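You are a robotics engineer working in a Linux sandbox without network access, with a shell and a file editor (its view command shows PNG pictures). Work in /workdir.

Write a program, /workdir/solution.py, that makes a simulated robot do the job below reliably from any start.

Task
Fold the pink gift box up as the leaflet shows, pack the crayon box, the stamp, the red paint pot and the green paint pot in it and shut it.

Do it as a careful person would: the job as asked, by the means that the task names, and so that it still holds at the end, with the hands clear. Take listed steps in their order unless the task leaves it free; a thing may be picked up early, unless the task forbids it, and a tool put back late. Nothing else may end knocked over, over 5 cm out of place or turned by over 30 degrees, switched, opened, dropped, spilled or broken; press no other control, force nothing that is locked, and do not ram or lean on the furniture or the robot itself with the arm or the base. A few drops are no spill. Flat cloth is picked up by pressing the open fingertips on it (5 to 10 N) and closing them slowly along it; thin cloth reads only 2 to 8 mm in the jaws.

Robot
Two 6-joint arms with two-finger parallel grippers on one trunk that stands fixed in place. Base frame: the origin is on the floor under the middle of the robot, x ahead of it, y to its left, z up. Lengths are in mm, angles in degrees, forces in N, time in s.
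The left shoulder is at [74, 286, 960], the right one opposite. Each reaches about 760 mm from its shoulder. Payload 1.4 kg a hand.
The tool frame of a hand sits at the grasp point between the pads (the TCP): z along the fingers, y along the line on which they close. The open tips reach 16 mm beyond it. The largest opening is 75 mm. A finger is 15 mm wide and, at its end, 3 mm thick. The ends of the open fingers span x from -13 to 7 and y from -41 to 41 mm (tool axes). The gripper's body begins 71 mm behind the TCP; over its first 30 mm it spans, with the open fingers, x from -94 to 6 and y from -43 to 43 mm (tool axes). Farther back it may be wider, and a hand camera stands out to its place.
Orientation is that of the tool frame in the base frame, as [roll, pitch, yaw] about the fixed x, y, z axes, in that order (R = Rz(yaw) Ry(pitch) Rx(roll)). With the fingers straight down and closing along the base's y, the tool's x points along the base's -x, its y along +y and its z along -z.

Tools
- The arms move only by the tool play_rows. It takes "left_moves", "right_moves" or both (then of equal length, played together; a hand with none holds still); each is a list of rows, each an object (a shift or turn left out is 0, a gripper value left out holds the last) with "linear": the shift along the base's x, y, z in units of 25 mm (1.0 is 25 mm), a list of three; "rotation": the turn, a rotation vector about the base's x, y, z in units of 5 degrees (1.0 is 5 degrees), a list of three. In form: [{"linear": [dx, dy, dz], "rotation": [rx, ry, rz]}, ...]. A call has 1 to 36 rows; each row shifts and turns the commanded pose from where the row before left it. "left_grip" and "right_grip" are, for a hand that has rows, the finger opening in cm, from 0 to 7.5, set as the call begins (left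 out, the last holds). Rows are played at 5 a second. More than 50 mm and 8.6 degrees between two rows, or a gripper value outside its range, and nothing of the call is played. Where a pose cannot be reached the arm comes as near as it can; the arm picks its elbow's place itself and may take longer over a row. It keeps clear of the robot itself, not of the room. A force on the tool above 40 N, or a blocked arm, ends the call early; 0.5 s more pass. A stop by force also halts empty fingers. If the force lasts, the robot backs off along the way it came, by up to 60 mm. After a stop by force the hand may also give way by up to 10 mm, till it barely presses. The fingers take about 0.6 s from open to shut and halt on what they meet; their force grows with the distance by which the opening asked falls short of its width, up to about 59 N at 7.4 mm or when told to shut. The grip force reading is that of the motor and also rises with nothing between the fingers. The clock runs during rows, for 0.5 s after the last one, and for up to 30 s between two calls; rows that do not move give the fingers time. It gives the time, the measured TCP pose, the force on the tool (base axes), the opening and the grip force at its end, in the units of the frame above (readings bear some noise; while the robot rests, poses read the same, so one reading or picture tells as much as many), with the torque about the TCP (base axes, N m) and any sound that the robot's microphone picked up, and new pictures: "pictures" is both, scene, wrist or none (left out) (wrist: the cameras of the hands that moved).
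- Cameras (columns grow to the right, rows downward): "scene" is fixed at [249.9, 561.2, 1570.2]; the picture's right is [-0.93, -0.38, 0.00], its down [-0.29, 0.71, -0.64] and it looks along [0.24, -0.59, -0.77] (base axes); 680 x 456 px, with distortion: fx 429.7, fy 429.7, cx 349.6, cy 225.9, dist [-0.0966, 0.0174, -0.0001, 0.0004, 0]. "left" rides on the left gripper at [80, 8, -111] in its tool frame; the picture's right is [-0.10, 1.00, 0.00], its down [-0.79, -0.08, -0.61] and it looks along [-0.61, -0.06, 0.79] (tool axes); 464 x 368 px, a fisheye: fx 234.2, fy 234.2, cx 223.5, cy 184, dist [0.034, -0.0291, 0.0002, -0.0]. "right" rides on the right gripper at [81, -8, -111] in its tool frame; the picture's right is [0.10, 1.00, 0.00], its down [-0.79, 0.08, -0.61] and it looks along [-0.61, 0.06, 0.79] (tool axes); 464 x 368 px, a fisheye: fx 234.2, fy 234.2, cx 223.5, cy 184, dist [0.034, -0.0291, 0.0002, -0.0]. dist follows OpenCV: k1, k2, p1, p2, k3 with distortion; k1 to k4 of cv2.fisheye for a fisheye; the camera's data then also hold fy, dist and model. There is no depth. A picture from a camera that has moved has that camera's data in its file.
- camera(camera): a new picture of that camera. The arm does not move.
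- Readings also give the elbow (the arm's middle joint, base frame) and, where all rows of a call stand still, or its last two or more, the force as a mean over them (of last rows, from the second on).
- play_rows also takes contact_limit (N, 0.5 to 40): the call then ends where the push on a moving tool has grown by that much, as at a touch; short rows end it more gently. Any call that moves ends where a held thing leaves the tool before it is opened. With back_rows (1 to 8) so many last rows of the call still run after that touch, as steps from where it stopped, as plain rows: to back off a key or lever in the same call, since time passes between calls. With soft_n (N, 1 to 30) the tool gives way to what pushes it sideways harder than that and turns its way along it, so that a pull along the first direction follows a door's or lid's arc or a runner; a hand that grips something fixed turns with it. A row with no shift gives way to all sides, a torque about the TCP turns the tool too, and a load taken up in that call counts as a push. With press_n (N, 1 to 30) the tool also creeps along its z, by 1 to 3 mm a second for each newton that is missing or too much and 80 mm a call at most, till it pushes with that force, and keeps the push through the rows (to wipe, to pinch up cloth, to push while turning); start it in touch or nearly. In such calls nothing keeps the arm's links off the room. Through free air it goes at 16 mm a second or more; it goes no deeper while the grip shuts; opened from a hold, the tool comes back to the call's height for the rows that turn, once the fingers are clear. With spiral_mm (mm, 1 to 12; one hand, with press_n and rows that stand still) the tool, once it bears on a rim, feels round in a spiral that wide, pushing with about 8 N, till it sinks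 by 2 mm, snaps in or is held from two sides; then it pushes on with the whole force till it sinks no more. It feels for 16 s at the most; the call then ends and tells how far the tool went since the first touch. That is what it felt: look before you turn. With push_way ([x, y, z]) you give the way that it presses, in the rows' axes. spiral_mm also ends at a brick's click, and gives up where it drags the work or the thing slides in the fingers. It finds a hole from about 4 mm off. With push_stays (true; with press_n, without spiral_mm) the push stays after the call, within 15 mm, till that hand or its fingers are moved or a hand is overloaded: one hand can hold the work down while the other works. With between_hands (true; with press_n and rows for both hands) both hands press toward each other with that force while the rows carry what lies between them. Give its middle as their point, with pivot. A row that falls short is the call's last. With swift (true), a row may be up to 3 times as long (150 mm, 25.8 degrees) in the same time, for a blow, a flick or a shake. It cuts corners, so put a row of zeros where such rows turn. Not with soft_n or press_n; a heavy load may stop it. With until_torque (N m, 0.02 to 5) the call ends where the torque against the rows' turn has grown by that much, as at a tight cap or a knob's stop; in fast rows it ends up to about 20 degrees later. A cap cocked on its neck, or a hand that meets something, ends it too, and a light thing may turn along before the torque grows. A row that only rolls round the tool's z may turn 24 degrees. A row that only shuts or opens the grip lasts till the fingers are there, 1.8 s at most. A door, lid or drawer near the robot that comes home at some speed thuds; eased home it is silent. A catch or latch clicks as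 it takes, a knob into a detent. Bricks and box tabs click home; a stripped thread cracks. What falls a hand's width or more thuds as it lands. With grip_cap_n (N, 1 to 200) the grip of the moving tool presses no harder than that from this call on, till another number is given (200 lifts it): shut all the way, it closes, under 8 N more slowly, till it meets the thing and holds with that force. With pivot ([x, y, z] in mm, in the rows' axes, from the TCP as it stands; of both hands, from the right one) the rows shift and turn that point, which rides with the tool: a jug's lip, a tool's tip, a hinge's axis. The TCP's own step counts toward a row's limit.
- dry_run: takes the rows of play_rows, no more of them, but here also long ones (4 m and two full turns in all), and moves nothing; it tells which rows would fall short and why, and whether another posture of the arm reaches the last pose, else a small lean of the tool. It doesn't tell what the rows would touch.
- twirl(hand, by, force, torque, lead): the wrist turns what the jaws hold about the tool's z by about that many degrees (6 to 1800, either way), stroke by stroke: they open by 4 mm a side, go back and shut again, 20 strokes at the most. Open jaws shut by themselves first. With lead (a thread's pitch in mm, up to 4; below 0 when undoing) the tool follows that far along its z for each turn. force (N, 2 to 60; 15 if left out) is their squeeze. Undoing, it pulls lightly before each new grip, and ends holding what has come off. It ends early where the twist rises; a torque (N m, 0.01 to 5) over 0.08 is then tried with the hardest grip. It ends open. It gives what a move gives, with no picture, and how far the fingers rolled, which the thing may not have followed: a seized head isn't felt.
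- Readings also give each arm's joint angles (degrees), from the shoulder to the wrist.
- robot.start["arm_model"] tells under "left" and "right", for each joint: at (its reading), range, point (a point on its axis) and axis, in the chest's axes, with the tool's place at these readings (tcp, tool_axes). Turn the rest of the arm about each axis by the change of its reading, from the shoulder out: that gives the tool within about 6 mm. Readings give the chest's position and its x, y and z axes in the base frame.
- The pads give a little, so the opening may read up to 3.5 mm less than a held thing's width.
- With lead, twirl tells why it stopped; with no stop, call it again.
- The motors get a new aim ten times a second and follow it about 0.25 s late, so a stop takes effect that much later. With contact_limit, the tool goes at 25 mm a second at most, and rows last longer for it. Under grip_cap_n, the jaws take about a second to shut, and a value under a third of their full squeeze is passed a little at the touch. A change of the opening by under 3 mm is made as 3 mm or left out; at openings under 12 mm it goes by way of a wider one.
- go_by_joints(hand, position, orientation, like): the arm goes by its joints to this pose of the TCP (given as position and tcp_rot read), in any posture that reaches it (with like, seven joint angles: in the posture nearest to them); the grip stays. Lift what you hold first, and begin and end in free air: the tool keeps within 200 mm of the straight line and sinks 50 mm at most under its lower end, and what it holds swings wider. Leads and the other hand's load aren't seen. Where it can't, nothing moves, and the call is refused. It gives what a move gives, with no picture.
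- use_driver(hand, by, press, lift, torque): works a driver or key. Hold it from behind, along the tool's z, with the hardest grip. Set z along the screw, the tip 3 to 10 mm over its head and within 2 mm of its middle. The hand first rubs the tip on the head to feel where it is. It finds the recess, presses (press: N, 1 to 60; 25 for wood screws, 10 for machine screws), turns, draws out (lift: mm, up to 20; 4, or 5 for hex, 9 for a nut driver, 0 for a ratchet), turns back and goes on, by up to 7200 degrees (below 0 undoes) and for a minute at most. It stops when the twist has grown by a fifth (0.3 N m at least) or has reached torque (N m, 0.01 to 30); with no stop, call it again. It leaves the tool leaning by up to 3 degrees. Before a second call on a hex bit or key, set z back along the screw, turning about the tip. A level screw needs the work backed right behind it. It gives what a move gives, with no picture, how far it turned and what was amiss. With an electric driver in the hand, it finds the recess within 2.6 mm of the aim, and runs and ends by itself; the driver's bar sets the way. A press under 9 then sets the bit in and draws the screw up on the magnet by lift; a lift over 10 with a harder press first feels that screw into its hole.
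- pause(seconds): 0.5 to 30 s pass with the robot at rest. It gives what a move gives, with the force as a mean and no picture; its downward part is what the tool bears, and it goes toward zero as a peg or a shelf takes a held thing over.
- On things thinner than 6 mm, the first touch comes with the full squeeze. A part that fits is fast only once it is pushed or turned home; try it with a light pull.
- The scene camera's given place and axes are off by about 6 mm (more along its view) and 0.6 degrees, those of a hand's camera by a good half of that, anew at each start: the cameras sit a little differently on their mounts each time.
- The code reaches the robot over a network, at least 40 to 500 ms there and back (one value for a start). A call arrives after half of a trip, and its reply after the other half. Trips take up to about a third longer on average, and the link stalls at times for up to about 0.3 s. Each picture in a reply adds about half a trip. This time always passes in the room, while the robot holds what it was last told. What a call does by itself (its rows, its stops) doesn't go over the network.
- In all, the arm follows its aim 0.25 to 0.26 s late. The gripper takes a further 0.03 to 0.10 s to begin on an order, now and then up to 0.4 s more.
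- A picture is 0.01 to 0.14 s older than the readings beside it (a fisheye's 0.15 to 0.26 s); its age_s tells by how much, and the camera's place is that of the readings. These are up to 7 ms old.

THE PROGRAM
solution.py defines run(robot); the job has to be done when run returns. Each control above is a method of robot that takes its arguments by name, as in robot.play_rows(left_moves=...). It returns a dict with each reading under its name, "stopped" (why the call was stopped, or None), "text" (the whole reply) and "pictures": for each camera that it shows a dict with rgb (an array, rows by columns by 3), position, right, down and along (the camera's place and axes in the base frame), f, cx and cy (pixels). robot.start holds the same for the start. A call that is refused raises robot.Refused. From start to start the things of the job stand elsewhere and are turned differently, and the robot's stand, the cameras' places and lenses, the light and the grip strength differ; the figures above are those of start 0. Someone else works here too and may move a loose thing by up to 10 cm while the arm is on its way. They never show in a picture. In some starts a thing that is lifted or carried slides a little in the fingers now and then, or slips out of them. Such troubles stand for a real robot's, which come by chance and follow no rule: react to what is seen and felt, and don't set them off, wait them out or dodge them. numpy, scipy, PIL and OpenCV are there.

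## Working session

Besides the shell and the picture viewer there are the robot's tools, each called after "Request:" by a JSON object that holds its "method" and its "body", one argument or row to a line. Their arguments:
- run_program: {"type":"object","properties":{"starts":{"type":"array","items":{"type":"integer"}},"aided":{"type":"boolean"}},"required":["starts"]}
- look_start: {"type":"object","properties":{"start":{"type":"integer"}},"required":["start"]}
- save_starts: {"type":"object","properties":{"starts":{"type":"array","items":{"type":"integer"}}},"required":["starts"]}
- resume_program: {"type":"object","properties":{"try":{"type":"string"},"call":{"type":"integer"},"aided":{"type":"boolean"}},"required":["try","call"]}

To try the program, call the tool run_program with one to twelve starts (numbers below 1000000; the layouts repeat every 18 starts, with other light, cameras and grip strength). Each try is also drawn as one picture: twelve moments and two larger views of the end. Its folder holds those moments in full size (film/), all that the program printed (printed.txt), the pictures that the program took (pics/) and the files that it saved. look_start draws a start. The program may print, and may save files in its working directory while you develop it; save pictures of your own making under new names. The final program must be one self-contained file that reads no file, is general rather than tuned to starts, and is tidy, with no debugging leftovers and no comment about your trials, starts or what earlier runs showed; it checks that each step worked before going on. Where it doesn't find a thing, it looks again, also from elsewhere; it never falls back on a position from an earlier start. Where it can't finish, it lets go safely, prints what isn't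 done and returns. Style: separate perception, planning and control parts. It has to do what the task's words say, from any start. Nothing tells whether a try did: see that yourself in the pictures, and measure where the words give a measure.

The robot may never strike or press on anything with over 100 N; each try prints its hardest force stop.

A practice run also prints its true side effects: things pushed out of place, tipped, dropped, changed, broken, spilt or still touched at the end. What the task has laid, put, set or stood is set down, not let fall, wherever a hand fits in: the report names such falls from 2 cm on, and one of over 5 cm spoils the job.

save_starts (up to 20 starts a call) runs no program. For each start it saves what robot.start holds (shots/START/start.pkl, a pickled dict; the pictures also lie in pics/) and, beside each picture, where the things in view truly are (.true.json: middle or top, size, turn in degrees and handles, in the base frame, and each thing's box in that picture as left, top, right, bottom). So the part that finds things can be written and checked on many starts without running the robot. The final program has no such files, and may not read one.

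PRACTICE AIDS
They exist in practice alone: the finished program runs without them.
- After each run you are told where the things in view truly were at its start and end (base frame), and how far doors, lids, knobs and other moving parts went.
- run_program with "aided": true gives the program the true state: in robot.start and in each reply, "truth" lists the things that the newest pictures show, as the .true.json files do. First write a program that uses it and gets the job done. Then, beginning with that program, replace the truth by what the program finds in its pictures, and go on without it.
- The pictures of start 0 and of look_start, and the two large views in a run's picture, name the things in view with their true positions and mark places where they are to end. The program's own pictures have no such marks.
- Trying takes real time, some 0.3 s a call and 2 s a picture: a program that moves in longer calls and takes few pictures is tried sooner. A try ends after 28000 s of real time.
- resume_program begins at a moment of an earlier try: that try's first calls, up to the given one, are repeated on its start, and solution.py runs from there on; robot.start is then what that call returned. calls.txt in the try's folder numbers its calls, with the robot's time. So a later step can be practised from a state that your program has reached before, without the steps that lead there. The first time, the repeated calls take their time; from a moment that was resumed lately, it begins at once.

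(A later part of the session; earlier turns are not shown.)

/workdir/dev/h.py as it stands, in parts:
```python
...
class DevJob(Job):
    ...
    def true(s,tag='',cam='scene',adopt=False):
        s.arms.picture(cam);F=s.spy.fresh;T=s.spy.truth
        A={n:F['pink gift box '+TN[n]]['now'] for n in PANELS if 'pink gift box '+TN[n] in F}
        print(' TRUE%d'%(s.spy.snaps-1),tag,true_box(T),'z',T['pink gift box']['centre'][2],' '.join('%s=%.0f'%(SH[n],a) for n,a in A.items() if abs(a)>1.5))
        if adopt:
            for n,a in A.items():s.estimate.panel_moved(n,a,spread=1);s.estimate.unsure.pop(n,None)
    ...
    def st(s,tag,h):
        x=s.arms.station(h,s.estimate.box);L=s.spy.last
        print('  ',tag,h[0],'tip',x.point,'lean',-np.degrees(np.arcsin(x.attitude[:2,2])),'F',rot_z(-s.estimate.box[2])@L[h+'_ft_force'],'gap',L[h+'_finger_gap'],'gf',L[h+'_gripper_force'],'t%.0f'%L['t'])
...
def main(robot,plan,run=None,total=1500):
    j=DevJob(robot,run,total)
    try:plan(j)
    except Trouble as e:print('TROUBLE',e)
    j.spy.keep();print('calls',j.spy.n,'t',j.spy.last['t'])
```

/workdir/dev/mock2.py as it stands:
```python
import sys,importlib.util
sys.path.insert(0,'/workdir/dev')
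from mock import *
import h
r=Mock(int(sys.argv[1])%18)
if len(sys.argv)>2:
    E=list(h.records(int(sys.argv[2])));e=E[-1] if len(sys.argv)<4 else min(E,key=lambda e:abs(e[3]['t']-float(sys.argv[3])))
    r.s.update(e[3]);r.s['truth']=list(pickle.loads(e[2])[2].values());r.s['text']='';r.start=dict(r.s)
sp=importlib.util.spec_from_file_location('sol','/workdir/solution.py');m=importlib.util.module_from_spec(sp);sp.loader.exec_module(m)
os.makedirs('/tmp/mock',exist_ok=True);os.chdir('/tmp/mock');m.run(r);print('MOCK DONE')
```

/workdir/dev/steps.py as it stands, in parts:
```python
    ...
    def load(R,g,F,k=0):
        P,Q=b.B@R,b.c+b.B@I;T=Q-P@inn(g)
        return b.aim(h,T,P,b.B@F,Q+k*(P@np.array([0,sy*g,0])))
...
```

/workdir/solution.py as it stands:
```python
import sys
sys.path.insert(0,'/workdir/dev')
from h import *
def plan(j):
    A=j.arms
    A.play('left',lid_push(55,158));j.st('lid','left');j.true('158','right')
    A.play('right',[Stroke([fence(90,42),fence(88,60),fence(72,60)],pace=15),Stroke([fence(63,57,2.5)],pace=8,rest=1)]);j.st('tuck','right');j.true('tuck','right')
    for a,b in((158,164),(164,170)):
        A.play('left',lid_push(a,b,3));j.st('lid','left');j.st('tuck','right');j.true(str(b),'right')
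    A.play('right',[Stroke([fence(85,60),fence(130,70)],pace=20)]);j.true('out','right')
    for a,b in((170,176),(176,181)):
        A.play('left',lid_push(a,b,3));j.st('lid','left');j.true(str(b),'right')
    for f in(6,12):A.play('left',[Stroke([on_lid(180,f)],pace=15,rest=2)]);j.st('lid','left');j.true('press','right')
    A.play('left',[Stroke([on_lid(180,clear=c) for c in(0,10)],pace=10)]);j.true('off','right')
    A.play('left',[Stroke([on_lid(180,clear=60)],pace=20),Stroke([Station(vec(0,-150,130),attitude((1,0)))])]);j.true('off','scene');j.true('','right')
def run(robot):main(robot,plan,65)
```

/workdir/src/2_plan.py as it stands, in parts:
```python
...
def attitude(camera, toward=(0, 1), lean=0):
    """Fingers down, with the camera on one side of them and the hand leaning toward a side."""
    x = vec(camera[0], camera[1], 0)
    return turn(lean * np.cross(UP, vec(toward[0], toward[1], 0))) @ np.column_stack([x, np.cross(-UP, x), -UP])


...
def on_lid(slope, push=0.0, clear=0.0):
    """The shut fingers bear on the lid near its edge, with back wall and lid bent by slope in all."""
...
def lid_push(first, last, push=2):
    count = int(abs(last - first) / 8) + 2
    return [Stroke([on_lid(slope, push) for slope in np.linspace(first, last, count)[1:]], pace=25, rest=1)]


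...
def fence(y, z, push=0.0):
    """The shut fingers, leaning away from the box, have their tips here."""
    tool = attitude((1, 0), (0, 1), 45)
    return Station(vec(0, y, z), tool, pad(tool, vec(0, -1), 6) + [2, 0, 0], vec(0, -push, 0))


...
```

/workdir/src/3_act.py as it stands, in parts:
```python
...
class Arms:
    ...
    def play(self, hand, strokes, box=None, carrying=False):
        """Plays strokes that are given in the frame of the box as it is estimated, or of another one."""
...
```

```bash
cd /workdir; cat src/3_act.py src/4_job.py
```

```text
# ======================================================================================
# Control: playing strokes on soft arms
# ======================================================================================

BASE_FRAME = np.zeros(3)
LONGEST_PULL = 0.085    # m by which a command may lie beyond the tool before the arm counts as blocked


class Halted(Trouble):
    """A move ended early."""


class Arms:
    """Moves the hands to true poses, allowing for the arms' estimated errors and for their give."""

    def __init__(self, robot, estimate):
        self.robot, self.estimate, self.readings = robot, estimate, robot.start
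        self.command = {hand: self.read_pose(hand) for hand in HANDS}
        self.clicks = 0

    def read_pose(self, hand):
        roll, pitch, yaw = self.readings[hand + '_tcp_rot']
        return vec(*self.readings[hand + '_position']), rot_z(yaw) @ rot_y(pitch) @ rot_x(roll)

    def joints(self, hand):
        return inverse(self.read_pose(hand), hand)

    def gap(self, hand):
        return self.readings[hand + '_finger_gap']

    def station(self, hand, box, spot=TIP):
        """Where the hand is, in the frame of this box."""
        position, rotation = self.estimate.tool_pose(self.joints(hand), hand)
        back = rot_z(-box[2])
        return Station(back @ (position + rotation @ spot - [box[0], box[1], TABLE]), back @ rotation, spot)

    def picture(self, camera):
        return View(self.robot.camera(camera=camera)['pictures'][camera])

    def aim(self, hand, station, box):
        """The pose to command so that the hand truly is at the station and exerts its force."""
        position, rotation = wanted = placed(station, box)
        for _ in range(3):
            reached = self.estimate.tool_pose(inverse((position, rotation), hand), hand)
            position, rotation = position + wanted[0] - reached[0], wanted[1] @ reached[1].T @ rotation
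        q = inverse((position, rotation), hand)
        if station.force is not None:
            bearing = station.spot if station.bearing is None else station.bearing
            give = lever_arms(q, hand, position + rotation @ bearing) @ rot_z(box[2]) @ station.force / JOINT_STIFFNESS
            pull = np.linalg.norm(give @ lever_arms(q, hand, position))
            q = q + np.degrees(give) * min(1, LONGEST_PULL / (pull + 1e-9))
        return forward(np.clip(q, JOINT_LOW, JOINT_HIGH), hand)

    def _rows(self, hand, poses, pace):
        """Rows from the commanded pose through these poses. Wide turns follow the joints, without sinking."""
        rows, last = [], self.command[hand]
        for pose in poses:
            between = []
            if np.linalg.norm(turn_of(pose[1] @ last[1].T)) > 25:
                floor = min(last[0][2], pose[0][2])
                joints = np.linspace(inverse(last, hand), inverse(pose, hand), 5)[1:-1]
                between = [(np.maximum(p, [-np.inf, -np.inf, floor]), r) for p, r in (forward(q, hand) for q in joints)]
            for step in between + [pose]:
                shift, rotation = step[0] - last[0], turn_of(step[1] @ last[1].T)
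                count = int(max(np.linalg.norm(shift) / pace, np.linalg.norm(rotation) / 8.4)) + 1
                rows += [{'linear': (shift / count / 25).tolist(), 'rotation': (rotation / count / 5).tolist()}] * count
                last = step
        return rows

    def _send(self, hand, rows, stroke):
        """Plays rows and gives the reason why they ended early, if they did."""
        grip = {} if stroke.gap is None else {hand + '_grip': float(np.clip(stroke.gap, 0, 75)) / 10}
        for first in range(0, len(rows), 36):
            try:
                self.readings = self.robot.play_rows(**{hand + '_moves': rows[first:first + 36]}, **grip,
                                                     grip_cap_n=stroke.cap)
            except self.robot.Refused as refusal:
                return str(refusal)
            self.clicks += 'click' in self.readings['text']
            if self.readings['stopped'] or 'out of reach' in self.readings['text']:
                return self.readings['stopped'] or 'out of reach'
        return None

    def play(self, hand, strokes, box=None, carrying=False):
        """Plays strokes that are given in the frame of the box as it is estimated, or of another one."""
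        box = self.estimate.box if box is None else box
        for stroke in strokes:
            poses = [self.aim(hand, station, box) for station in stroke.stations] or [self.command[hand]]
            for tries_left in (2, 1, 0):
                rows = self._rows(hand, poses, stroke.pace) + [{'linear': [0, 0, 0]}] * stroke.rest
                stopped = self._send(hand, rows, stroke)
                self.command[hand] = self.read_pose(hand) if stopped else poses[-1]
                if not stopped:
                    break
                if carrying or 'left the tool' not in stopped or not tries_left:
                    raise Halted(f'the {hand} hand was halted ({stopped})')
                poses = poses[np.argmin([np.linalg.norm(pose[0] - self.command[hand][0]) for pose in poses]):]

    def follow(self, hand, strokes, most=11):
        """Pushes along strokes of one station each, against a load that is known only roughly.

        The aim stays two stations ahead of the hand, and a hand that lags pushes harder, by up to most.
        Tells whether it got to the end.
        """
        box, extra, reached = self.estimate.box, np.zeros(3), 0
        path = [stroke.stations[0] for stroke in strokes]
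        for _ in range(len(path) + 10):
            ahead = min(reached + 2, len(path) - 1)
            goal = path[ahead]
            self.play(hand, [strokes[ahead]._replace(stations=[goal._replace(force=goal.force + extra)])])
            if ahead == len(path) - 1:
                return True
            position, rotation = self.read_pose(hand)
            levers = lever_arms(self.joints(hand), hand, position + rotation @ goal.spot) @ rot_z(box[2])
            here = self.station(hand, box, goal.spot).point
            lag = goal.point - here
            extra = extra + 0.8e-3 * np.linalg.solve(levers.T @ (levers / JOINT_STIFFNESS[:, None]), lag)
            extra *= min(1, most / (np.linalg.norm(extra) + 1e-9))
            reached += np.argmin([np.linalg.norm(station.point - here) for station in path[reached:ahead + 2]])
            self.note(hand, goal, lag, extra, reached)
        return False

    def note(self, *what):
        pass

    def withdraw(self, hand, gap):
        """Opens the jaws and lifts the hand straight up from where it is."""
        here = self.station(hand, BASE_FRAME)
        above = here._replace(point=vec(*here.point[:2], max(here.point[2] + 30, 90)))
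        self.play(hand, [Stroke([here._replace(point=here.point + 2 * UP)], gap), Stroke([above], pace=25)], BASE_FRAME)

    def attempt(self, hand, strokes, box=None, gap=None):
        """Plays the strokes and tells whether they ran through. If not, the hand is withdrawn with that gap."""
        try:
            self.play(hand, strokes, box)
        except Halted:
            self.withdraw(hand, gap)
            return False
        return True


# ======================================================================================
# The job: each step is played, looked at and repeated where it fell short
# ======================================================================================

class Job:
    def __init__(self, robot):
        self.estimate = Estimate()
        self.arms = Arms(robot, self.estimate)
        self.press = 28

    def angles(self):
        return {name: self.estimate.angle(name) for name in PANELS}

    def glance(self, hand):
        return self.estimate.absorb(self.arms.picture(hand), hand, self.arms.joints(hand), self.arms.gap(hand))

    def view_from(self, hand, station):
        self.arms.attempt(hand, [Stroke([station], 75, rest=1)])
        return self.glance(hand)

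    def look(self, hand, target=(0, 0)):
        """Updates the estimate from where the hand is and, if that does not show enough, from elsewhere."""
        if self.glance(hand) and not self.estimate.unsure:
            return
        for attempt, station in enumerate(viewpoints(vec(*target), hand, self.estimate.box)[:4]):
            if self.view_from(hand, station):
                if not self.estimate.unsure or attempt > 0:
                    self.estimate.unsure.clear()
                    return
            else:
                self.estimate.box_moved(35)
        raise Trouble('the box was not found')

    def learn_arm(self, hand, target):
        """Views of the box in several postures tell the arm's errors."""
        box = self.estimate.box
        to_shoulder = rot_z(-box[2]) @ (shoulder(hand) - placed(Station(vec(*target, 0), np.eye(3)), box)[0])
        heading = np.degrees(np.arctan2(to_shoulder[1], to_shoulder[0]))
        for roll, lean, height in ((80, 0, 130), (0, -20, 100), (-80, 20, 90), (0, 0, 80)):
            camera = cos_sin(heading + roll)
            station = Station(vec(*(target - 30 * camera), height), attitude(camera, cos_sin(heading + 90), lean))
            if joint_margin(placed(station, box), hand) > 9:
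                self.view_from(hand, station)

    def find_box(self):
        scene = self.arms.picture('scene')
        score, box = search_box(scene, vec(430, 210, 0), np.zeros(len(PANELS)), 200, 48)
        self.estimate.box_moved(0, box)
        self.glance('left')
        self.learn_arm('left', vec(-30, -40))

    def crease(self, name, wanted, end):
        """Folds a panel over, in rounds, till it springs back to no less than the wanted angle."""
        overfolds = 0
        for _ in range(9):
            angle, box = self.estimate.angle(name), self.estimate.box
            if angle >= wanted - 4 * overfolds:
                return
            strokes, last = max((pinch_round(name, angle, end, side, self.press) for side in (-1, 1)),
                                key=lambda plan: least_margin(plan[0][:1], 'left', box))
            if self.arms.attempt('left', strokes, gap=75):
                overfolds += last
            else:
                self.press = max(self.press - 1.5, 23)
            self.estimate.box_moved(3)
            self.estimate.panel_moved(name, wanted if last else angle + 14, angle - 8, 105)
            self.look('left', HINGES[name][1])
        raise Trouble(f'the {name} does not stay up')

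    def slide_box(self, name, goals):
        """Takes the box by a raised side and slides it through these places."""
        box, angle = self.estimate.box, self.estimate.angle(name)
        side = max((-1, 1), key=lambda s: least_margin([Stroke(slide_path(wall_grip(name, angle, s, 17), box, goals))],
                                                       'left', BASE_FRAME))
        grip, above = wall_grip(name, angle, side, 17), wall_grip(name, angle, side, 90)
        self.arms.play('left', [Stroke([above], 36), Stroke([grip], pace=25), Stroke([], 0, cap=20)])
        self.arms.play('left', [Stroke(slide_path(grip, box, goals), pace=49, cap=20, rest=1)], BASE_FRAME)
        self.estimate.box_moved(8, goals[-1])
        self.arms.play('left', [Stroke([], 36), Stroke([above], pace=40)])
        self.estimate.panel_moved(name, angle)
        self.look('left')

    def hold(self, hand, place, tool):
        """Presses the box down. Gives the strokes that let go of it."""
        begin, end = hold_down(place, tool, 30)
        self.arms.play(hand, begin)
        return end

    def tuck_ear(self, hand, name):
        side = 'side' + name[-1]
        for end in (125, 135, 145):
            self.arms.play(hand, ear_sweep(name, self.estimate.angle(side), self.estimate.angle(name), end))
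            self.estimate.box_moved(2)
            self.estimate.panel_moved(side, self.estimate.angle(side))
            self.estimate.panel_moved(name, 72, -4, 110)
            self.glance(hand)
            if self.estimate.angle(name) > 55:
                return
        raise Trouble(f'the {name} does not stay in')
```

```bash
cd /workdir; cat dev/h.py dev/m.sh dev/exp_065.py; ls dev runs | head -150
```

```text
"""practice harness: loads src/*.py, spies on the robot, keeps checkpoints"""
import glob,pickle,time,sys,os,threading
for _f in sorted(glob.glob('/workdir/src/[0-9]_*.py')):exec(compile(open(_f).read(),_f,'exec'))
np.set_printoptions(precision=1,suppress=True,linewidth=170)
TN={'front':'front wall','top':'wall top','inner':'inner wall','back':'back wall','lid':'lid','flap':'lid flap'}
for _m,_w in(('-','right'),('+','left')):TN.update({'side'+_m:_w+' side','front ear'+_m:_w+' front ear','back ear'+_m:_w+' back ear','wing'+_m:_w+' lid wing'})
SH={n:''.join(w[0] for w in n.strip('+-').split())+n[-1] if n[-1] in'+-' else n for n in PANELS}
def watchdog(spy,total,idle=200):
    t0=time.time()
    def w():
        for _ in range(100000):
            time.sleep(2)
            if time.time()-t0>total or time.time()-spy.beat>idle:
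                print('WATCHDOG',flush=True);import faulthandler;faulthandler.dump_traceback(sys.stderr)
                import _thread;_thread.interrupt_main();time.sleep(20);os._exit(3)
    threading.Thread(target=w,daemon=True).start()
def key(r):return np.r_[r['t']*.3,r['left_position'],r['right_position'],r['left_finger_gap']*.3,r['right_finger_gap']*.3]
class Spy:
    def __init__(s,robot,total=1500):
        s.r=robot;s.start=robot.start;s.Refused=robot.Refused;s.last=robot.start;s.truth={};s.fresh={};s.job=None;s.beat=time.time();s.n=0;s.blob=None;s.snaps=0
        s.note(robot.start);watchdog(s,total);s.f=open('ck.pkl','wb');s.mock=type(robot).__name__=='Mock'
    def note(s,r):
        s.beat=time.time()
        if 'left_position' in r:s.last=r
        if r.get('truth'):s.fresh={x['name']:x for x in r['truth']};s.truth.update(s.fresh)
    def keep(s):
        j=s.job
        if j is None:return
        blob=pickle.dumps(({k:v for k,v in j.__dict__.items() if k not in('arms','estimate')},j.estimate.__dict__,s.truth))
        pickle.dump((key(s.last),{k:v for k,v in j.arms.__dict__.items() if k not in('robot','estimate','readings')},None if blob==s.blob else blob,{k:v for k,v in s.last.items() if k not in('pictures','truth','arm_model')}),s.f);s.blob=blob;s.f.flush()
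    def __getattr__(s,name):
        def call(**k):
            s.keep();r=getattr(s.r,name)(**k);s.note(r);s.n+=1
            for l in r['text'].split('\n'):
                if ':' not in l[:26] and 'joints allow' not in l and l.strip() and name!='camera' or any(w in l for w in('sound','click','reach','short','heard')):print('   >>',s.n,l[:170])
            if name=='camera' and not s.mock:
                p=dict(r['pictures'][k['camera']]);p['rgb']=cv2.imencode('.png',p['rgb'])[1]
                pickle.dump(dict(cam=k['camera'],pic=p,last={k:v for k,v in s.last.items() if k!='pictures'},truth=s.truth,est=s.job.estimate.__dict__),open('snap%03d.pkl'%s.snaps,'wb'))
            s.snaps+=name=='camera'
            return r
        return call
    def restore(s,run):
        best=None
        for e in records(run):
            d=abs(e[0]-key(s.start)).max()
            if best is None or d<=best[0]+1e-6:best=(d,e)
        j=s.job;a,b,t=pickle.loads(best[1][2]);j.__dict__.update(a);j.estimate.__dict__.update(b);j.arms.__dict__.update(best[1][1]);s.truth={**t,**s.truth};print('restored %.1f'%best[0])
def records(run):
    f=open(glob.glob('/workdir/runs/%03d_*/ck.pkl'%run)[0],'rb');blob=None
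    for _ in range(5000):
        try:e=pickle.load(f)
        except EOFError:return
        blob=e[2] or blob;yield e[0],e[1],blob,e[3]
_aim=Arms.aim
def _aim2(s,hand,station,box):
    m=joint_margin(placed(station,box),hand)
    if m<2:print('   MARGIN',hand,round(m,1),station.point,inverse(placed(station,box),hand))
    return _aim(s,hand,station,box)
Arms.aim=_aim2
def _note(s,hand,goal,lag,extra,u):
    j=DevJob.spy.job
    print('   f',u,(goal.point-lag).round(),'lag',lag.round(),'F',(goal.force+extra)[1:],'gap %.0f gf %.0f'%(s.gap(hand),s.readings[hand+'_gripper_force']))
    j.nf=getattr(j,'nf',0)+1
    if getattr(j,'watch',None) and j.nf%j.watch[1]==0:j.true('',j.watch[0])
Arms.note=_note
def true_box(T):b=T['pink gift box'];return vec(*b['centre'][:2],b['yaw']-180)
class DevJob(Job):
    def __init__(s,robot,run=None,total=1500):
        spy=Spy(robot,total);super().__init__(spy);spy.job=s;DevJob.spy=spy
        if run is not None and robot.start['t']>0:spy.restore(run)
    def glance(s,hand):
        E=s.estimate;un=list(E.unsure)
        if s.spy.mock:E.unsure.clear();return True
        ok=super().glance(hand);T=s.spy.truth;txt=''
        if T:
            e=E.box-true_box(T);e[2]=wrap(e[2]);F=s.spy.fresh;txt=str(e)
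            for n in PANELS:
                a=F.get('pink gift box '+TN[n],{}).get('now')
                if a is not None and(n in un or abs(a-E.angle(n))>4):txt+=' %s %.0f/%.0f'%(SH[n],E.angle(n),a)
        else:txt=str(E.box)+' '.join(' %s %.0f'%(SH[n],E.angle(n)) for n in un)
        print(' see%d'%(s.spy.snaps-1),'t%.0f'%s.spy.last['t'],hand[0],'ok' if ok else 'NO','%d/%d'%E.quality[:2],txt,'?%s'%list(E.unsure) if E.unsure else '');return ok
    def true(s,tag='',cam='scene',adopt=False):
        s.arms.picture(cam);F=s.spy.fresh;T=s.spy.truth
        A={n:F['pink gift box '+TN[n]]['now'] for n in PANELS if 'pink gift box '+TN[n] in F}
        print(' TRUE%d'%(s.spy.snaps-1),tag,true_box(T),'z',T['pink gift box']['centre'][2],' '.join('%s=%.0f'%(SH[n],a) for n,a in A.items() if abs(a)>1.5))
        if adopt:
            for n,a in A.items():s.estimate.panel_moved(n,a,spread=1);s.estimate.unsure.pop(n,None)
    def sync(s,h):
        L=s.spy.last;s.arms.readings=s.spy.go_by_joints(hand=h,position=list(L[h+'_position']),orientation=list(L[h+'_tcp_rot']),like=list(L[h+'_joint angles']))
        r=L[h+'_tcp_rot'];s.arms.command[h]=(vec(*L[h+'_position']),rot_z(r[2])@rot_y(r[1])@rot_x(r[0]))
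    def st(s,tag,h):
        x=s.arms.station(h,s.estimate.box);L=s.spy.last
        print('  ',tag,h[0],'tip',x.point,'lean',-np.degrees(np.arcsin(x.attitude[:2,2])),'F',rot_z(-s.estimate.box[2])@L[h+'_ft_force'],'gap',L[h+'_finger_gap'],'gf',L[h+'_gripper_force'],'t%.0f'%L['t'])
    def trace(s,h,strokes,cam=None,skip=0):
        for i,k in enumerate(strokes):
            s.arms.play(h,[k])
            if i>=skip:
                s.st('s%d'%i,h)
                if cam:s.true('',cam)
def split(strokes,n=1):
    out=[]
    for k in strokes:
        S=k.stations
        out+=[k._replace(stations=S[i:i+n]) for i in range(0,len(S),n)] or [k]
    return out
def main(robot,plan,run=None,total=1500):
    j=DevJob(robot,run,total)
    try:plan(j)
    except Trouble as e:print('TROUBLE',e)
    j.spy.keep();print('calls',j.spy.n,'t',j.spy.last['t'])
#!/bin/bash
cd /workdir; timeout 100 python3 dev/mock2.py "$@" 2>&1 | grep -v -e ' tip \[' -e ' TRUE' | tail -12
import sys
sys.path.insert(0,'/workdir/dev')
from h import *
def plan(j):
    A=j.arms
    j.sync('right');j.true('','right',True)
    above,grip=(Station(vec(0,73,z),attitude((1,0))) for z in(100,20));goal=vec(360,55,-180)
    A.play('right',[Stroke([above],36),Stroke([grip],pace=25),Stroke([],0,cap=25)])
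    A.play('right',[Stroke(slide_path(grip,j.estimate.box,[goal]),pace=30,cap=25,rest=1)],BASE_FRAME);j.estimate.box_moved(8,goal)
    A.play('right',[Stroke([],36),Stroke([above],pace=40)]);j.look('right')
    H=hold_down((0,12),attitude((1,0),(0,1),35),22);A.play('right',H[0]);j.estimate.box_moved(3);j.glance('left')
    for n in('back ear-','back ear+'):
        A.play('left',ear_fold(n,89,0));j.true(n,'left',True);j.estimate.box_moved(4);j.glance('left')
    A.play('left',lid_lift(j.angles()));j.true('lifted','scene',True)
    a=j.angles();s=max(a['back']+a['lid'],15);A.play('left',lid_approach(s))
    A.play('left',lid_push(s,100));j.true('100','scene')
    A.play('left',lid_push(100,126));j.st('126','left');j.true('126','scene')
    A.play('left',lid_push(126,60,0)+[Stroke([on_lid(60,clear=30)])]);j.true('back','scene',True)
    A.play('right',H[1]);j.estimate.box_moved(3);j.look('right')
    for n,g in GOODS.items():
        t=j.spy.truth[n];c=vec(*t['centre'][:2],8)
        h=180 if 'pot' in n else 180+wrap(t['yaw'],90) if n=='stamp' else 270+wrap(t['yaw']-90,180)
        P=pick_up(g,c,h);A.play('right',P[0],BASE_FRAME);A.play('right',P[1],BASE_FRAME,True)
        P=put_down(g,np.zeros(3));A.play('right',P[0],carrying=True);A.play('right',P[1]);
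    j.estimate.box_moved(3);j.glance('right')
    A.play('right',[Stroke([fence(110,120),fence(100,38)],0),Stroke([fence(79,38)],pace=15)])
    a=j.angles();s=a['back']+a['lid']
    for a,b in((s-10,110),(110,140),(140,160),(160,170),(170,184)):
        A.play('left',lid_push(a,b));j.st('lid','left');j.true(str(b),'scene')
    A.play('right',[Stroke([fence(120,60),Station(vec(0,200,120),attitude((1,0)))])])
    for f in(6,12):A.play('left',[Stroke([on_lid(180,f)],pace=15,rest=2)]);j.st('lid','left');j.true('press','scene')
    A.play('left',[Stroke([on_lid(180,clear=c) for c in(5,60)],pace=20),Stroke([Station(vec(0,-110,130),attitude((1,0)))])]);j.true('off','scene');j.true('','left')
def run(robot):main(robot,plan,62)
dev:
__pycache__
cal11.pkl
calib.py
cam.py
colfit.py
core.py
est11.pkl
exp_065.py
fit.py
h.py
kin.py
lib.py
m.sh
mock.py
mock2.py
mont.py
plan_057.py
plan_058.py
sheet.py
steps.py
tsee.py
where.py

runs:
002_start17
003_start17
004_start11
005_start29
006_start11
007_start11
008_start11
009_start11
010_start11
011_start11
012_start11
013_start11
014_start11
015_start11
016_start11
017_start11
018_start11
019_start11
020_start11
021_start11
022_start11
023_start11
024_start11
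025_start11
026_start11
027_start11
028_start11
029_start11
030_start11
031_start11
032_start11
033_start11
034_start11
035_start11
036_start11
037_start11
038_start11
039_start11
040_start11
041_start11
042_start11
043_start11
044_start11
045_start11
046_start11
047_start11
048_start11
049_start11
050_start11
051_start11
052_start11
053_start11
054_start11
055_start11
056_start11
057_start11
058_start11
059_start11
060_start11
061_start11
062_start11
063_start11
064_start11
065_start11
066_start11
```

```bash
cd /workdir; cat dev/mock.py dev/mock2.py dev/sheet.py dev/where.py; cat runs/066_start11/printed.txt; ls pics start0 start0/pics shots/0 shots/0/pics
```

```text
import sys,os,pickle,json,importlib.util
sys.path.insert(0,'/workdir/dev')
from kin import *
class Mock:
    class Refused(Exception):pass
    def __init__(s,i):
        s.start=pickle.load(open(f'/workdir/shots/{i}/start.pkl','rb'));T={}
        for c in['scene','left','right']:
            for t in json.load(open(f'/workdir/shots/{i}/pics/000_{c}.true.json'))['things']:T[t['name']]=t
        s.start['truth']=list(T.values());s.s=dict(s.start);s.s['text']='';s.n=0
    def out(s):
        s.n+=1
        if s.n>3000:raise SystemExit('too many calls')
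        return dict(s.s)
    def put(s,h,P,R):
        q=ik(P,R,h)
        if margin(P,R,h)<0 and s.n!=getattr(s,'said',-1):s.said=s.n;print('   mock: unreachable',s.n,h,P.round(),None if q is None else q.round())
        s.s[h+'_position']=list(P);s.s[h+'_tcp_rot']=list(R2rpy(R))
        if q is not None:s.s[h+'_joint angles']=list(q[:2])+[0]+list(q[2:])
    def play_rows(s,**k):
        for h in('left','right'):
            rows=k.get(h+'_moves')
            if not rows:continue
            assert 1<=len(rows)<=36;json.dumps(k);n=len(rows)
            P=np.array(s.s[h+'_position']);R=rpy2R(s.s[h+'_tcp_rot'])
            for r in rows:
                d=25*np.array(r.get('linear',[0,0,0]));w=5*np.array(r.get('rotation',[0,0,0]))
                assert np.linalg.norm(d)<=50.01 and np.linalg.norm(w)<=8.61,(d,w)
                P=P+d;R=vr(w)@R;s.put(h,P,R)
            if h+'_grip' in k:assert 0<=k[h+'_grip']<=7.5;s.s[h+'_finger_gap']=k[h+'_grip']*10
        s.s['t']+=n*.2+.5;return s.out()
    def dry_run(s,**k):json.dumps(k);return {'text':'all rows can be played'}
    def camera(s,camera):return s.out()
    def pause(s,seconds):s.s['t']+=seconds;return s.out()
    def go_by_joints(s,hand,position,orientation,like=None):s.put(hand,np.array(position),rpy2R(orientation));return s.out()
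if __name__=='__main__':
    sp=importlib.util.spec_from_file_location('sol','/workdir/solution.py');m=importlib.util.module_from_spec(sp);sp.loader.exec_module(m)
    os.makedirs('/tmp/mock',exist_ok=True);os.chdir('/tmp/mock');r=Mock(int(sys.argv[1])%18)
    if len(sys.argv)>2:
        import glob;log=pickle.load(open(glob.glob('/workdir/runs/%03d_*/rig.pkl'%int(sys.argv[2]))[0],'rb'))
        e=log[-1] if len(sys.argv)<4 else min(log,key=lambda e:abs(e['t']-float(sys.argv[3])))
        for h,P in zip(('left','right'),e['key']):r.put(h,np.array(P),e['cmd'][h][1])
        r.s['t']=e['t'];r.s['truth']=list(e['truth'].values());r.start=dict(r.s)
    m.run(r);print('MOCK DONE calls',r.n,'t',r.s['t'])
import sys,importlib.util
sys.path.insert(0,'/workdir/dev')
from mock import *
import h
r=Mock(int(sys.argv[1])%18)
if len(sys.argv)>2:
    E=list(h.records(int(sys.argv[2])));e=E[-1] if len(sys.argv)<4 else min(E,key=lambda e:abs(e[3]['t']-float(sys.argv[3])))
    r.s.update(e[3]);r.s['truth']=list(pickle.loads(e[2])[2].values());r.s['text']='';r.start=dict(r.s)
sp=importlib.util.spec_from_file_location('sol','/workdir/solution.py');m=importlib.util.module_from_spec(sp);sp.loader.exec_module(m)
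os.makedirs('/tmp/mock',exist_ok=True);os.chdir('/tmp/mock');m.run(r);print('MOCK DONE')
import sys,pickle,glob,cv2,numpy as np
run=int(sys.argv[1]);ims=[]
for i in sys.argv[2:]:
    d=pickle.load(open(glob.glob('/workdir/runs/%03d_*/snap%03d.pkl'%(run,int(i)))[0],'rb'));im=cv2.imdecode(d['pic']['rgb'],1)[...,::-1].copy()
    if d['cam']=='scene':im=cv2.resize(im[140:416,200:548],(464,368),interpolation=cv2.INTER_CUBIC)
    cv2.putText(im,i,(4,18),0,.6,(0,255,255),2);ims.append(im)
c=3 if len(ims)!=4 else 2;ims+=[ims[0]*0]*(-len(ims)%c)
cv2.imwrite('/tmp/m.png',np.vstack([np.hstack(ims[i:i+c]) for i in range(0,len(ims),c)]))
"""where the fingertips truly are relative to the box (camera fit with the true box), against the readings"""
import sys;sys.path.insert(0,'/workdir/dev')
from h import *
run=int(sys.argv[1]);ims=[]
for i in sys.argv[2:]:
    d=pickle.load(open(glob.glob('/workdir/runs/%03d_*/snap%03d.pkl'%(run,int(i)))[0],'rb'));hand=d['cam']
    p=dict(d['pic']);p['rgb']=cv2.imdecode(p['rgb'],1);v=View(p);E=Estimate();E.__dict__.update(d['est']);L=d['last'];T=d['truth']
    r=L[hand+'_tcp_rot'];q=inverse((vec(*L[hand+'_position']),rot_z(r[2])@rot_y(r[1])@rot_x(r[0])),hand)
    box=E.box;ang=np.array([T['pink gift box '+TN[n]]['now'] for n in PANELS])
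    E._place_camera(v,E.mean*(np.arange(83)<77),q,hand,gravity_torques(q,hand));e0,a0=v.eye.copy(),v.axes.copy()
    for span in(22,16,12,8,6,4,3,3):
        o=Outline(v,box,ang,slice(None));err,f,_=o.measure(v,span);S,_=o.slopes(v);st=np.zeros(6)
        for loose in(span,span/2.5,span/5):
            w=f/(1+((err-S@st)/max(loose,.8))**2)**2;st=np.linalg.solve(S.T@(S*w[:,None])+np.diag([.02]*3+[.2]*3),S.T@(w*err))
        v.eye=v.eye+st[:3];v.axes=turn(st[3:])@v.axes
    pl,ax=camera_mount(hand);te=np.median(E.tip_errors[hand],0);B=rot_z(-box[2]);O=vec(*box[:2],TABLE)
    tip=lambda e,a:B@(e+a@ax.T@(TIP+te-pl)-O)
    print(i,'found',f.sum(),len(f),'read',tip(e0,a0),'seen',tip(v.eye,v.axes),'turn',B@turn_of(v.axes@a0.T),'F',B@L[hand+'_ft_force'])
    im=p['rgb'][...,::-1].copy()
    for x,ok in zip(o.pixel,f):cv2.circle(im,tuple(int(round(c)) for c in x),1,(0,255,0) if ok else(0,0,255),-1)
    ims.append(im)
c=3 if len(ims)!=4 else 2;ims+=[ims[0]*0]*(-len(ims)%c)
cv2.imwrite('/tmp/m.png',np.vstack([np.hstack(ims[i:i+c]) for i in range(0,len(ims),c)]))
restored 0.2
   lid l tip [-1.2 14.  83.9] lean [ -0.1 -18.9] F [ 0.6 -1.3  2.9] gap 0.0 gf 36.6 t676
 TRUE0 158 [ 358.   53. -180.] z 741.0 front=89 top=92 inner=88 back=90 lid=67 flap=92 s-=90 fe+=90 w-=88 w+=90
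   tuck r tip [-0.7 63.2 59.4] lean [ 0.1 45.5] F [ 1.1  1.1 -0.2] gap 0.0 gf 40.4 t680
 TRUE1 tuck [ 358.   53. -180.] z 741.0 front=89 top=92 inner=88 back=90 lid=67 flap=102 s-=90 fe+=90 w-=88 w+=90
   lid l tip [-1.4 15.2 81.1] lean [ -0.2 -18.2] F [-0.1 -1.7  4.4] gap 0.0 gf 36.4 t682
   tuck r tip [-1.4 64.5 56.1] lean [ 0.2 45. ] F [ 2.2  1.7 -0.3] gap 0.0 gf 40.9 t682
 TRUE2 164 [ 359.   53. -180.] z 741.0 front=89 top=92 inner=88 back=90 lid=68 flap=101 s-=90 fe+=90 w-=88 w+=90
   lid l tip [-1.6 17.  76.7] lean [ -0.1 -17.5] F [ 5.  -4.8  8.5] gap 0.0 gf 36.8 t684
   tuck r tip [-1.5 68.4 51.4] lean [ 0.7 43.3] F [ 0.4  1.7 -1.6] gap 0.0 gf 40.9 t684
 TRUE3 170 [ 359.   52. -180.] z 741.0 front=89 top=92 inner=88 back=90 lid=70 flap=96 s-=90 fe+=90 w-=88 w+=90
 TRUE4 out [ 359.   52. -180.] z 741.0 front=89 top=92 inner=88 back=90 lid=74 flap=91 s-=90 fe+=90 w-=88 w+=90
   lid l tip [-2.1 18.1 69.9] lean [ -0.2 -17.2] F [ 1.9 -4.3 10.5] gap 0.0 gf 35.8 t688
 TRUE5 176 [ 359.   52. -180.] z 741.0 front=89 top=92 inner=88 back=90 lid=74 flap=91 s-=90 fe+=90 w-=88 w+=90
   lid l tip [-2.  18.2 69.1] lean [ -0.4 -16.9] F [ 3.  -5.6 13.9] gap 0.0 gf 36.1 t690
 TRUE6 181 [ 359.   52. -180.] z 741.0 front=89 top=92 inner=88 back=91 lid=74 flap=91 s-=90 fe+=90 w-=88 w+=90
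   lid l tip [-2.  18.  68.8] lean [ -0.7 -16.7] F [-0.4 -3.7 16.1] gap 0.0 gf 36.2 t692
 TRUE7 press [ 359.   52. -180.] z 741.0 front=89 top=92 inner=88 back=90 lid=74 flap=91 s-=90 fe+=90 w-=88 w+=90
   lid l tip [-1.4 17.8 67.9] lean [ -0.8 -16.5] F [-0.8 -3.1 22. ] gap 0.0 gf 36.3 t694
 TRUE8 press [ 359.   52. -180.] z 741.0 front=89 top=92 inner=88 back=90 lid=74 flap=91 s-=90 fe+=90 w-=88 w+=90
 TRUE9 off [ 359.   52. -180.] z 741.0 front=89 top=92 inner=88 back=90 lid=74 flap=91 s-=90 fe+=90 w-=88 w+=90
 TRUE10 off [ 359.   52. -180.] z 741.0 front=89 top=92 inner=88 back=50 lid=43 flap=91 fe+=90 be-=87 w-=88 w+=90
 TRUE11  [ 359.   52. -180.] z 741.0 front=89 top=92 inner=88 back=50 lid=43 flap=91 fe+=90 be-=87 w-=88 w+=90
calls 25 t 700.5
pics:

shots/0:
pics
start.pkl

shots/0/pics:
000_left.json
000_left.png
000_left.true.json
000_right.json
000_right.png
000_right.true.json
000_scene.json
000_scene.png
000_scene.true.json

start0:
pics

start0/pics:
000_left.json
000_left.png
000_right.json
000_right.png
000_scene.json
000_scene.png
```

View /workdir/start0/pics/000_scene.png

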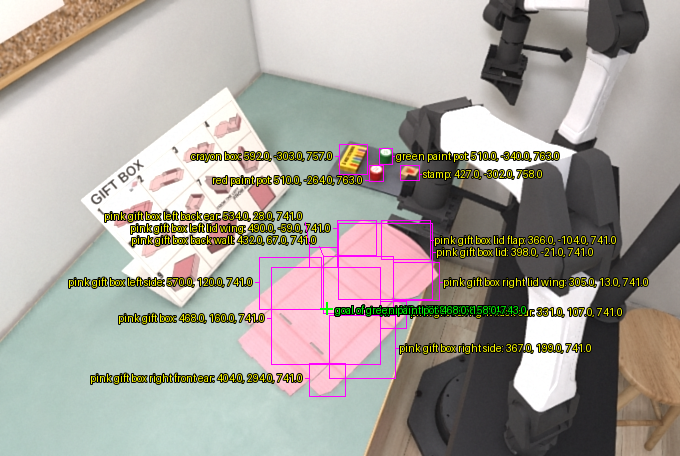

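```bash
cd /workdir; python3 dev/sheet.py 66 0 1 3 4 8 10; cat shots/0/pics/000_scene.true.json | python3 -c "
import json,sys
for t in json.load(sys.stdin)['things']:print({k:v for k,v in t.items() if k not in('box',)})
" | cut -c1-330 | head -30
```

```text
{'name': 'pink gift box', 'centre': [468.0, 160.0, 741.0], 'size': [173.0, 153.0, 3.0], 'yaw': 159.0, 'tilt': 0, 'foot_top_z': [740.0, 743.0]}
{'name': 'crayon box', 'centre': [592.0, -303.0, 757.0], 'size': [95.0, 52.0, 18.0], 'yaw': -87.0, 'tilt': 0, 'foot_top_z': [748.0, 766.0]}
{'name': 'pink gift box inside', 'top': [468.0, 158.0, 743.0], 'size': [146.0, 116.0], 'yaw': 159.0}
{'name': 'stamp', 'centre': [427.0, -302.0, 758.0], 'size': [40.0, 40.0, 21.0], 'yaw': -96.0, 'tilt': 0, 'foot_top_z': [748.0, 769.0]}
{'name': 'red paint pot', 'centre': [510.0, -264.0, 763.0], 'size': [38.0, 38.0, 31.0], 'yaw': -110.0, 'tilt': 0, 'foot_top_z': [748.0, 779.0]}
{'name': 'green paint pot', 'centre': [510.0, -340.0, 763.0], 'size': [38.0, 38.0, 31.0], 'yaw': -70.0, 'tilt': 0, 'foot_top_z': [748.0, 779.0]}
{'name': 'pink gift box right lid wing', 'centre': [305.0, 13.0, 741.0], 'handles': [[290.0, 7.0, 741.0]], 'moves': 'turns', 'axis': [0.36, 0.93, 0.0], 'pivot': [322.0, 9.0, 741.0], 'now': 0.0, 'shut_open': [90.0, 0.0]}
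{'name': 'pink gift box right back ear', 'centre': [331.0, 107.0, 741.0], 'handles': [[328.0, 88.0, 741.0]], 'moves': 'turns', 'axis': [-0.93, 0.36, 0.0], 'pivot': [340.0, 131.0, 741.0], 'now': 0.0, 'shut_open': [90.0, 0.0]}
{'name': 'pink gift box lid', 'centre': [398.0, -21.0, 741.0], 'moves': 'turns', 'axis': [-0.93, 0.36, 0.0], 'pivot': [424.0, 46.0, 741.0], 'now': 0.0, 'shut_open': [90.0, 0.0]}
{'name': 'pink gift box back wall', 'centre': [432.0, 67.0, 741.0], 'moves': 'turns', 'axis': [-0.93, 0.36, 0.0], 'pivot': [441.0, 88.0, 741.0], 'now': -0.0, 'shut_open': [90.0, 0.0]}
{'name': 'pink gift box lid flap', 'centre': [366.0, -104.0, 741.0], 'handles': [[362.0, -114.0, 741.0]], 'moves': 'turns', 'axis': [-0.93, 0.36, 0.0], 'pivot': [372.0, -87.0, 741.0], 'now': 0.0, 'shut_open': [90.0, 0.0]}
{'name': 'pink gift box right side', 'centre': [367.0, 199.0, 741.0], 'moves': 'turns', 'axis': [0.36, 0.93, 0.0], 'pivot': [388.0, 191.0, 741.0], 'now': 0.0, 'shut_open': [90.0, 0.0]}
{'name': 'pink gift box left lid wing', 'centre': [490.0, -59.0, 741.0], 'handles': [[497.0, -73.0, 741.0]], 'moves': 'turns', 'axis': [-0.36, -0.93, 0.0], 'pivot': [475.0, -50.0, 741.0], 'now': 0.0, 'shut_open': [90.0, 0.0]}
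{'name': 'pink gift box left back ear', 'centre': [534.0, 28.0, 741.0], 'handles': [[519.0, 14.0, 741.0]], 'moves': 'turns', 'axis': [-0.93, 0.36, 0.0], 'pivot': [544.0, 52.0, 741.0], 'now': 0.0, 'shut_open': [90.0, 0.0]}
{'name': 'pink gift box right front ear', 'centre': [404.0, 294.0, 741.0], 'handles': [[416.0, 313.0, 741.0]], 'moves': 'turns', 'axis': [0.93, -0.36, 0.0], 'pivot': [393.0, 268.0, 741.0], 'now': -0.0, 'shut_open': [90.0, 0.0]}
{'name': 'pink gift box left side', 'centre': [570.0, 120.0, 741.0], 'moves': 'turns', 'axis': [-0.36, -0.93, 0.0], 'pivot': [549.0, 128.0, 741.0], 'now': 0.0, 'shut_open': [90.0, 0.0]}
```

View /tmp/m.png

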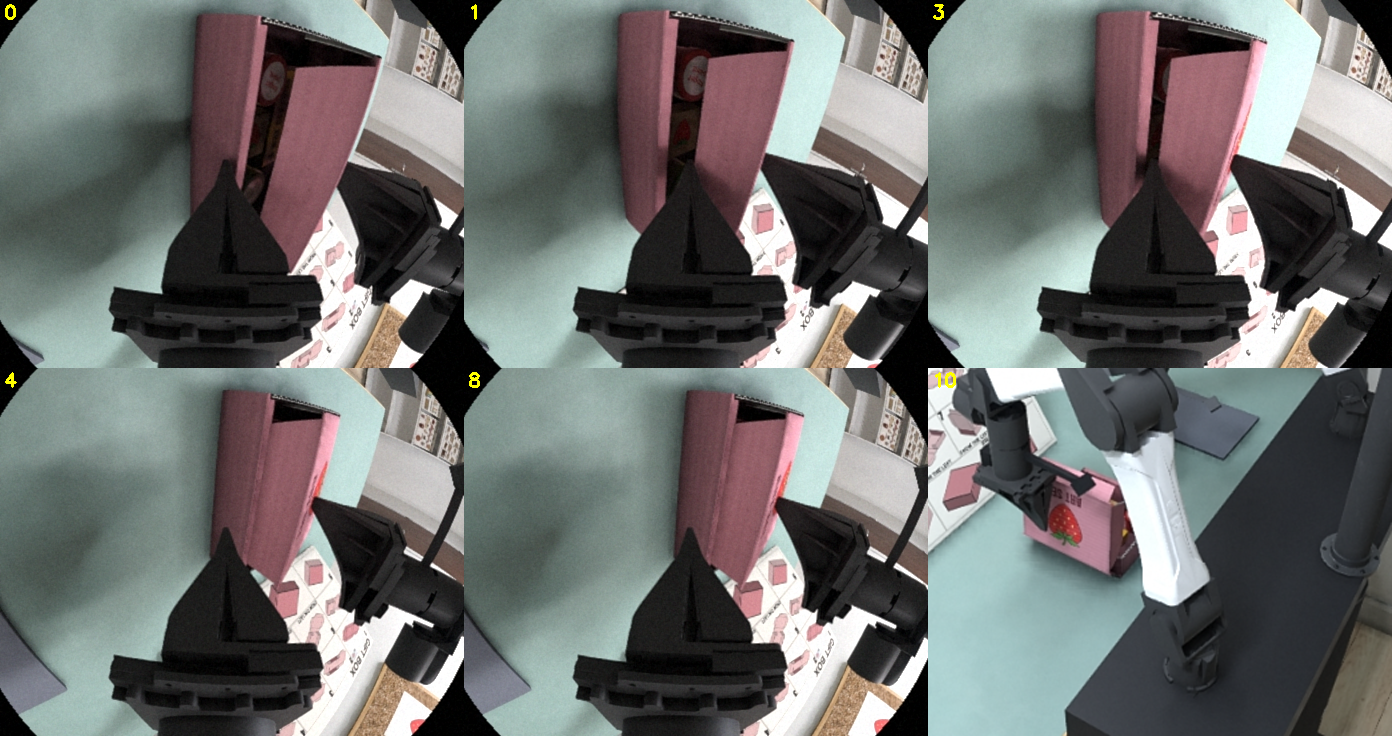

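```bash
cd /workdir; cat > solution.py <<'E'
import sys
sys.path.insert(0,'/workdir/dev')
from h import *
def plan(j):
    A=j.arms
    A.play('left',lid_push(55,158));A.play('left',lid_push(158,170,2));j.st('lid','left');j.true('170','right')
    A.play('right',[Stroke([fence(90,42),fence(88,58),fence(76,58)],pace=15)]);j.st('near','right')
    for f in(1.5,3,4.5,6):
        A.play('right',[Stroke([fence(66,58,f)._replace(force=vec(0,-f,.3*f))],pace=8,rest=1)]);j.st('tuck','right');j.st('lid','left');j.true('tuck','right')
    A.play('left',lid_push(170,175,3));j.st('lid','left');j.st('tuck','right');j.true('175','right')
    A.play('right',[Stroke([fence(85,60),fence(130,70)],pace=20)]);j.true('out','right')
    A.play('left',lid_push(175,181,3));j.st('lid','left');j.true('181','right')
    for f in(6,12,18):A.play('left',[Stroke([on_lid(180,f)],pace=15,rest=2)]);j.st('lid','left');j.true('press','right')
    A.play('left',[Stroke([on_lid(180,clear=c) for c in(0,10)],pace=10)]);j.true('off','right')
    A.play('left',[Stroke([on_lid(180,clear=60)],pace=20),Stroke([Station(vec(0,-150,130),attitude((1,0)))])]);j.true('off','scene');j.true('','right')
def run(robot):main(robot,plan,65)
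E
dev/m.sh 11 65 672
```

```text
restored 0.0
calls 30 t 693.5999999999998
MOCK DONE
```

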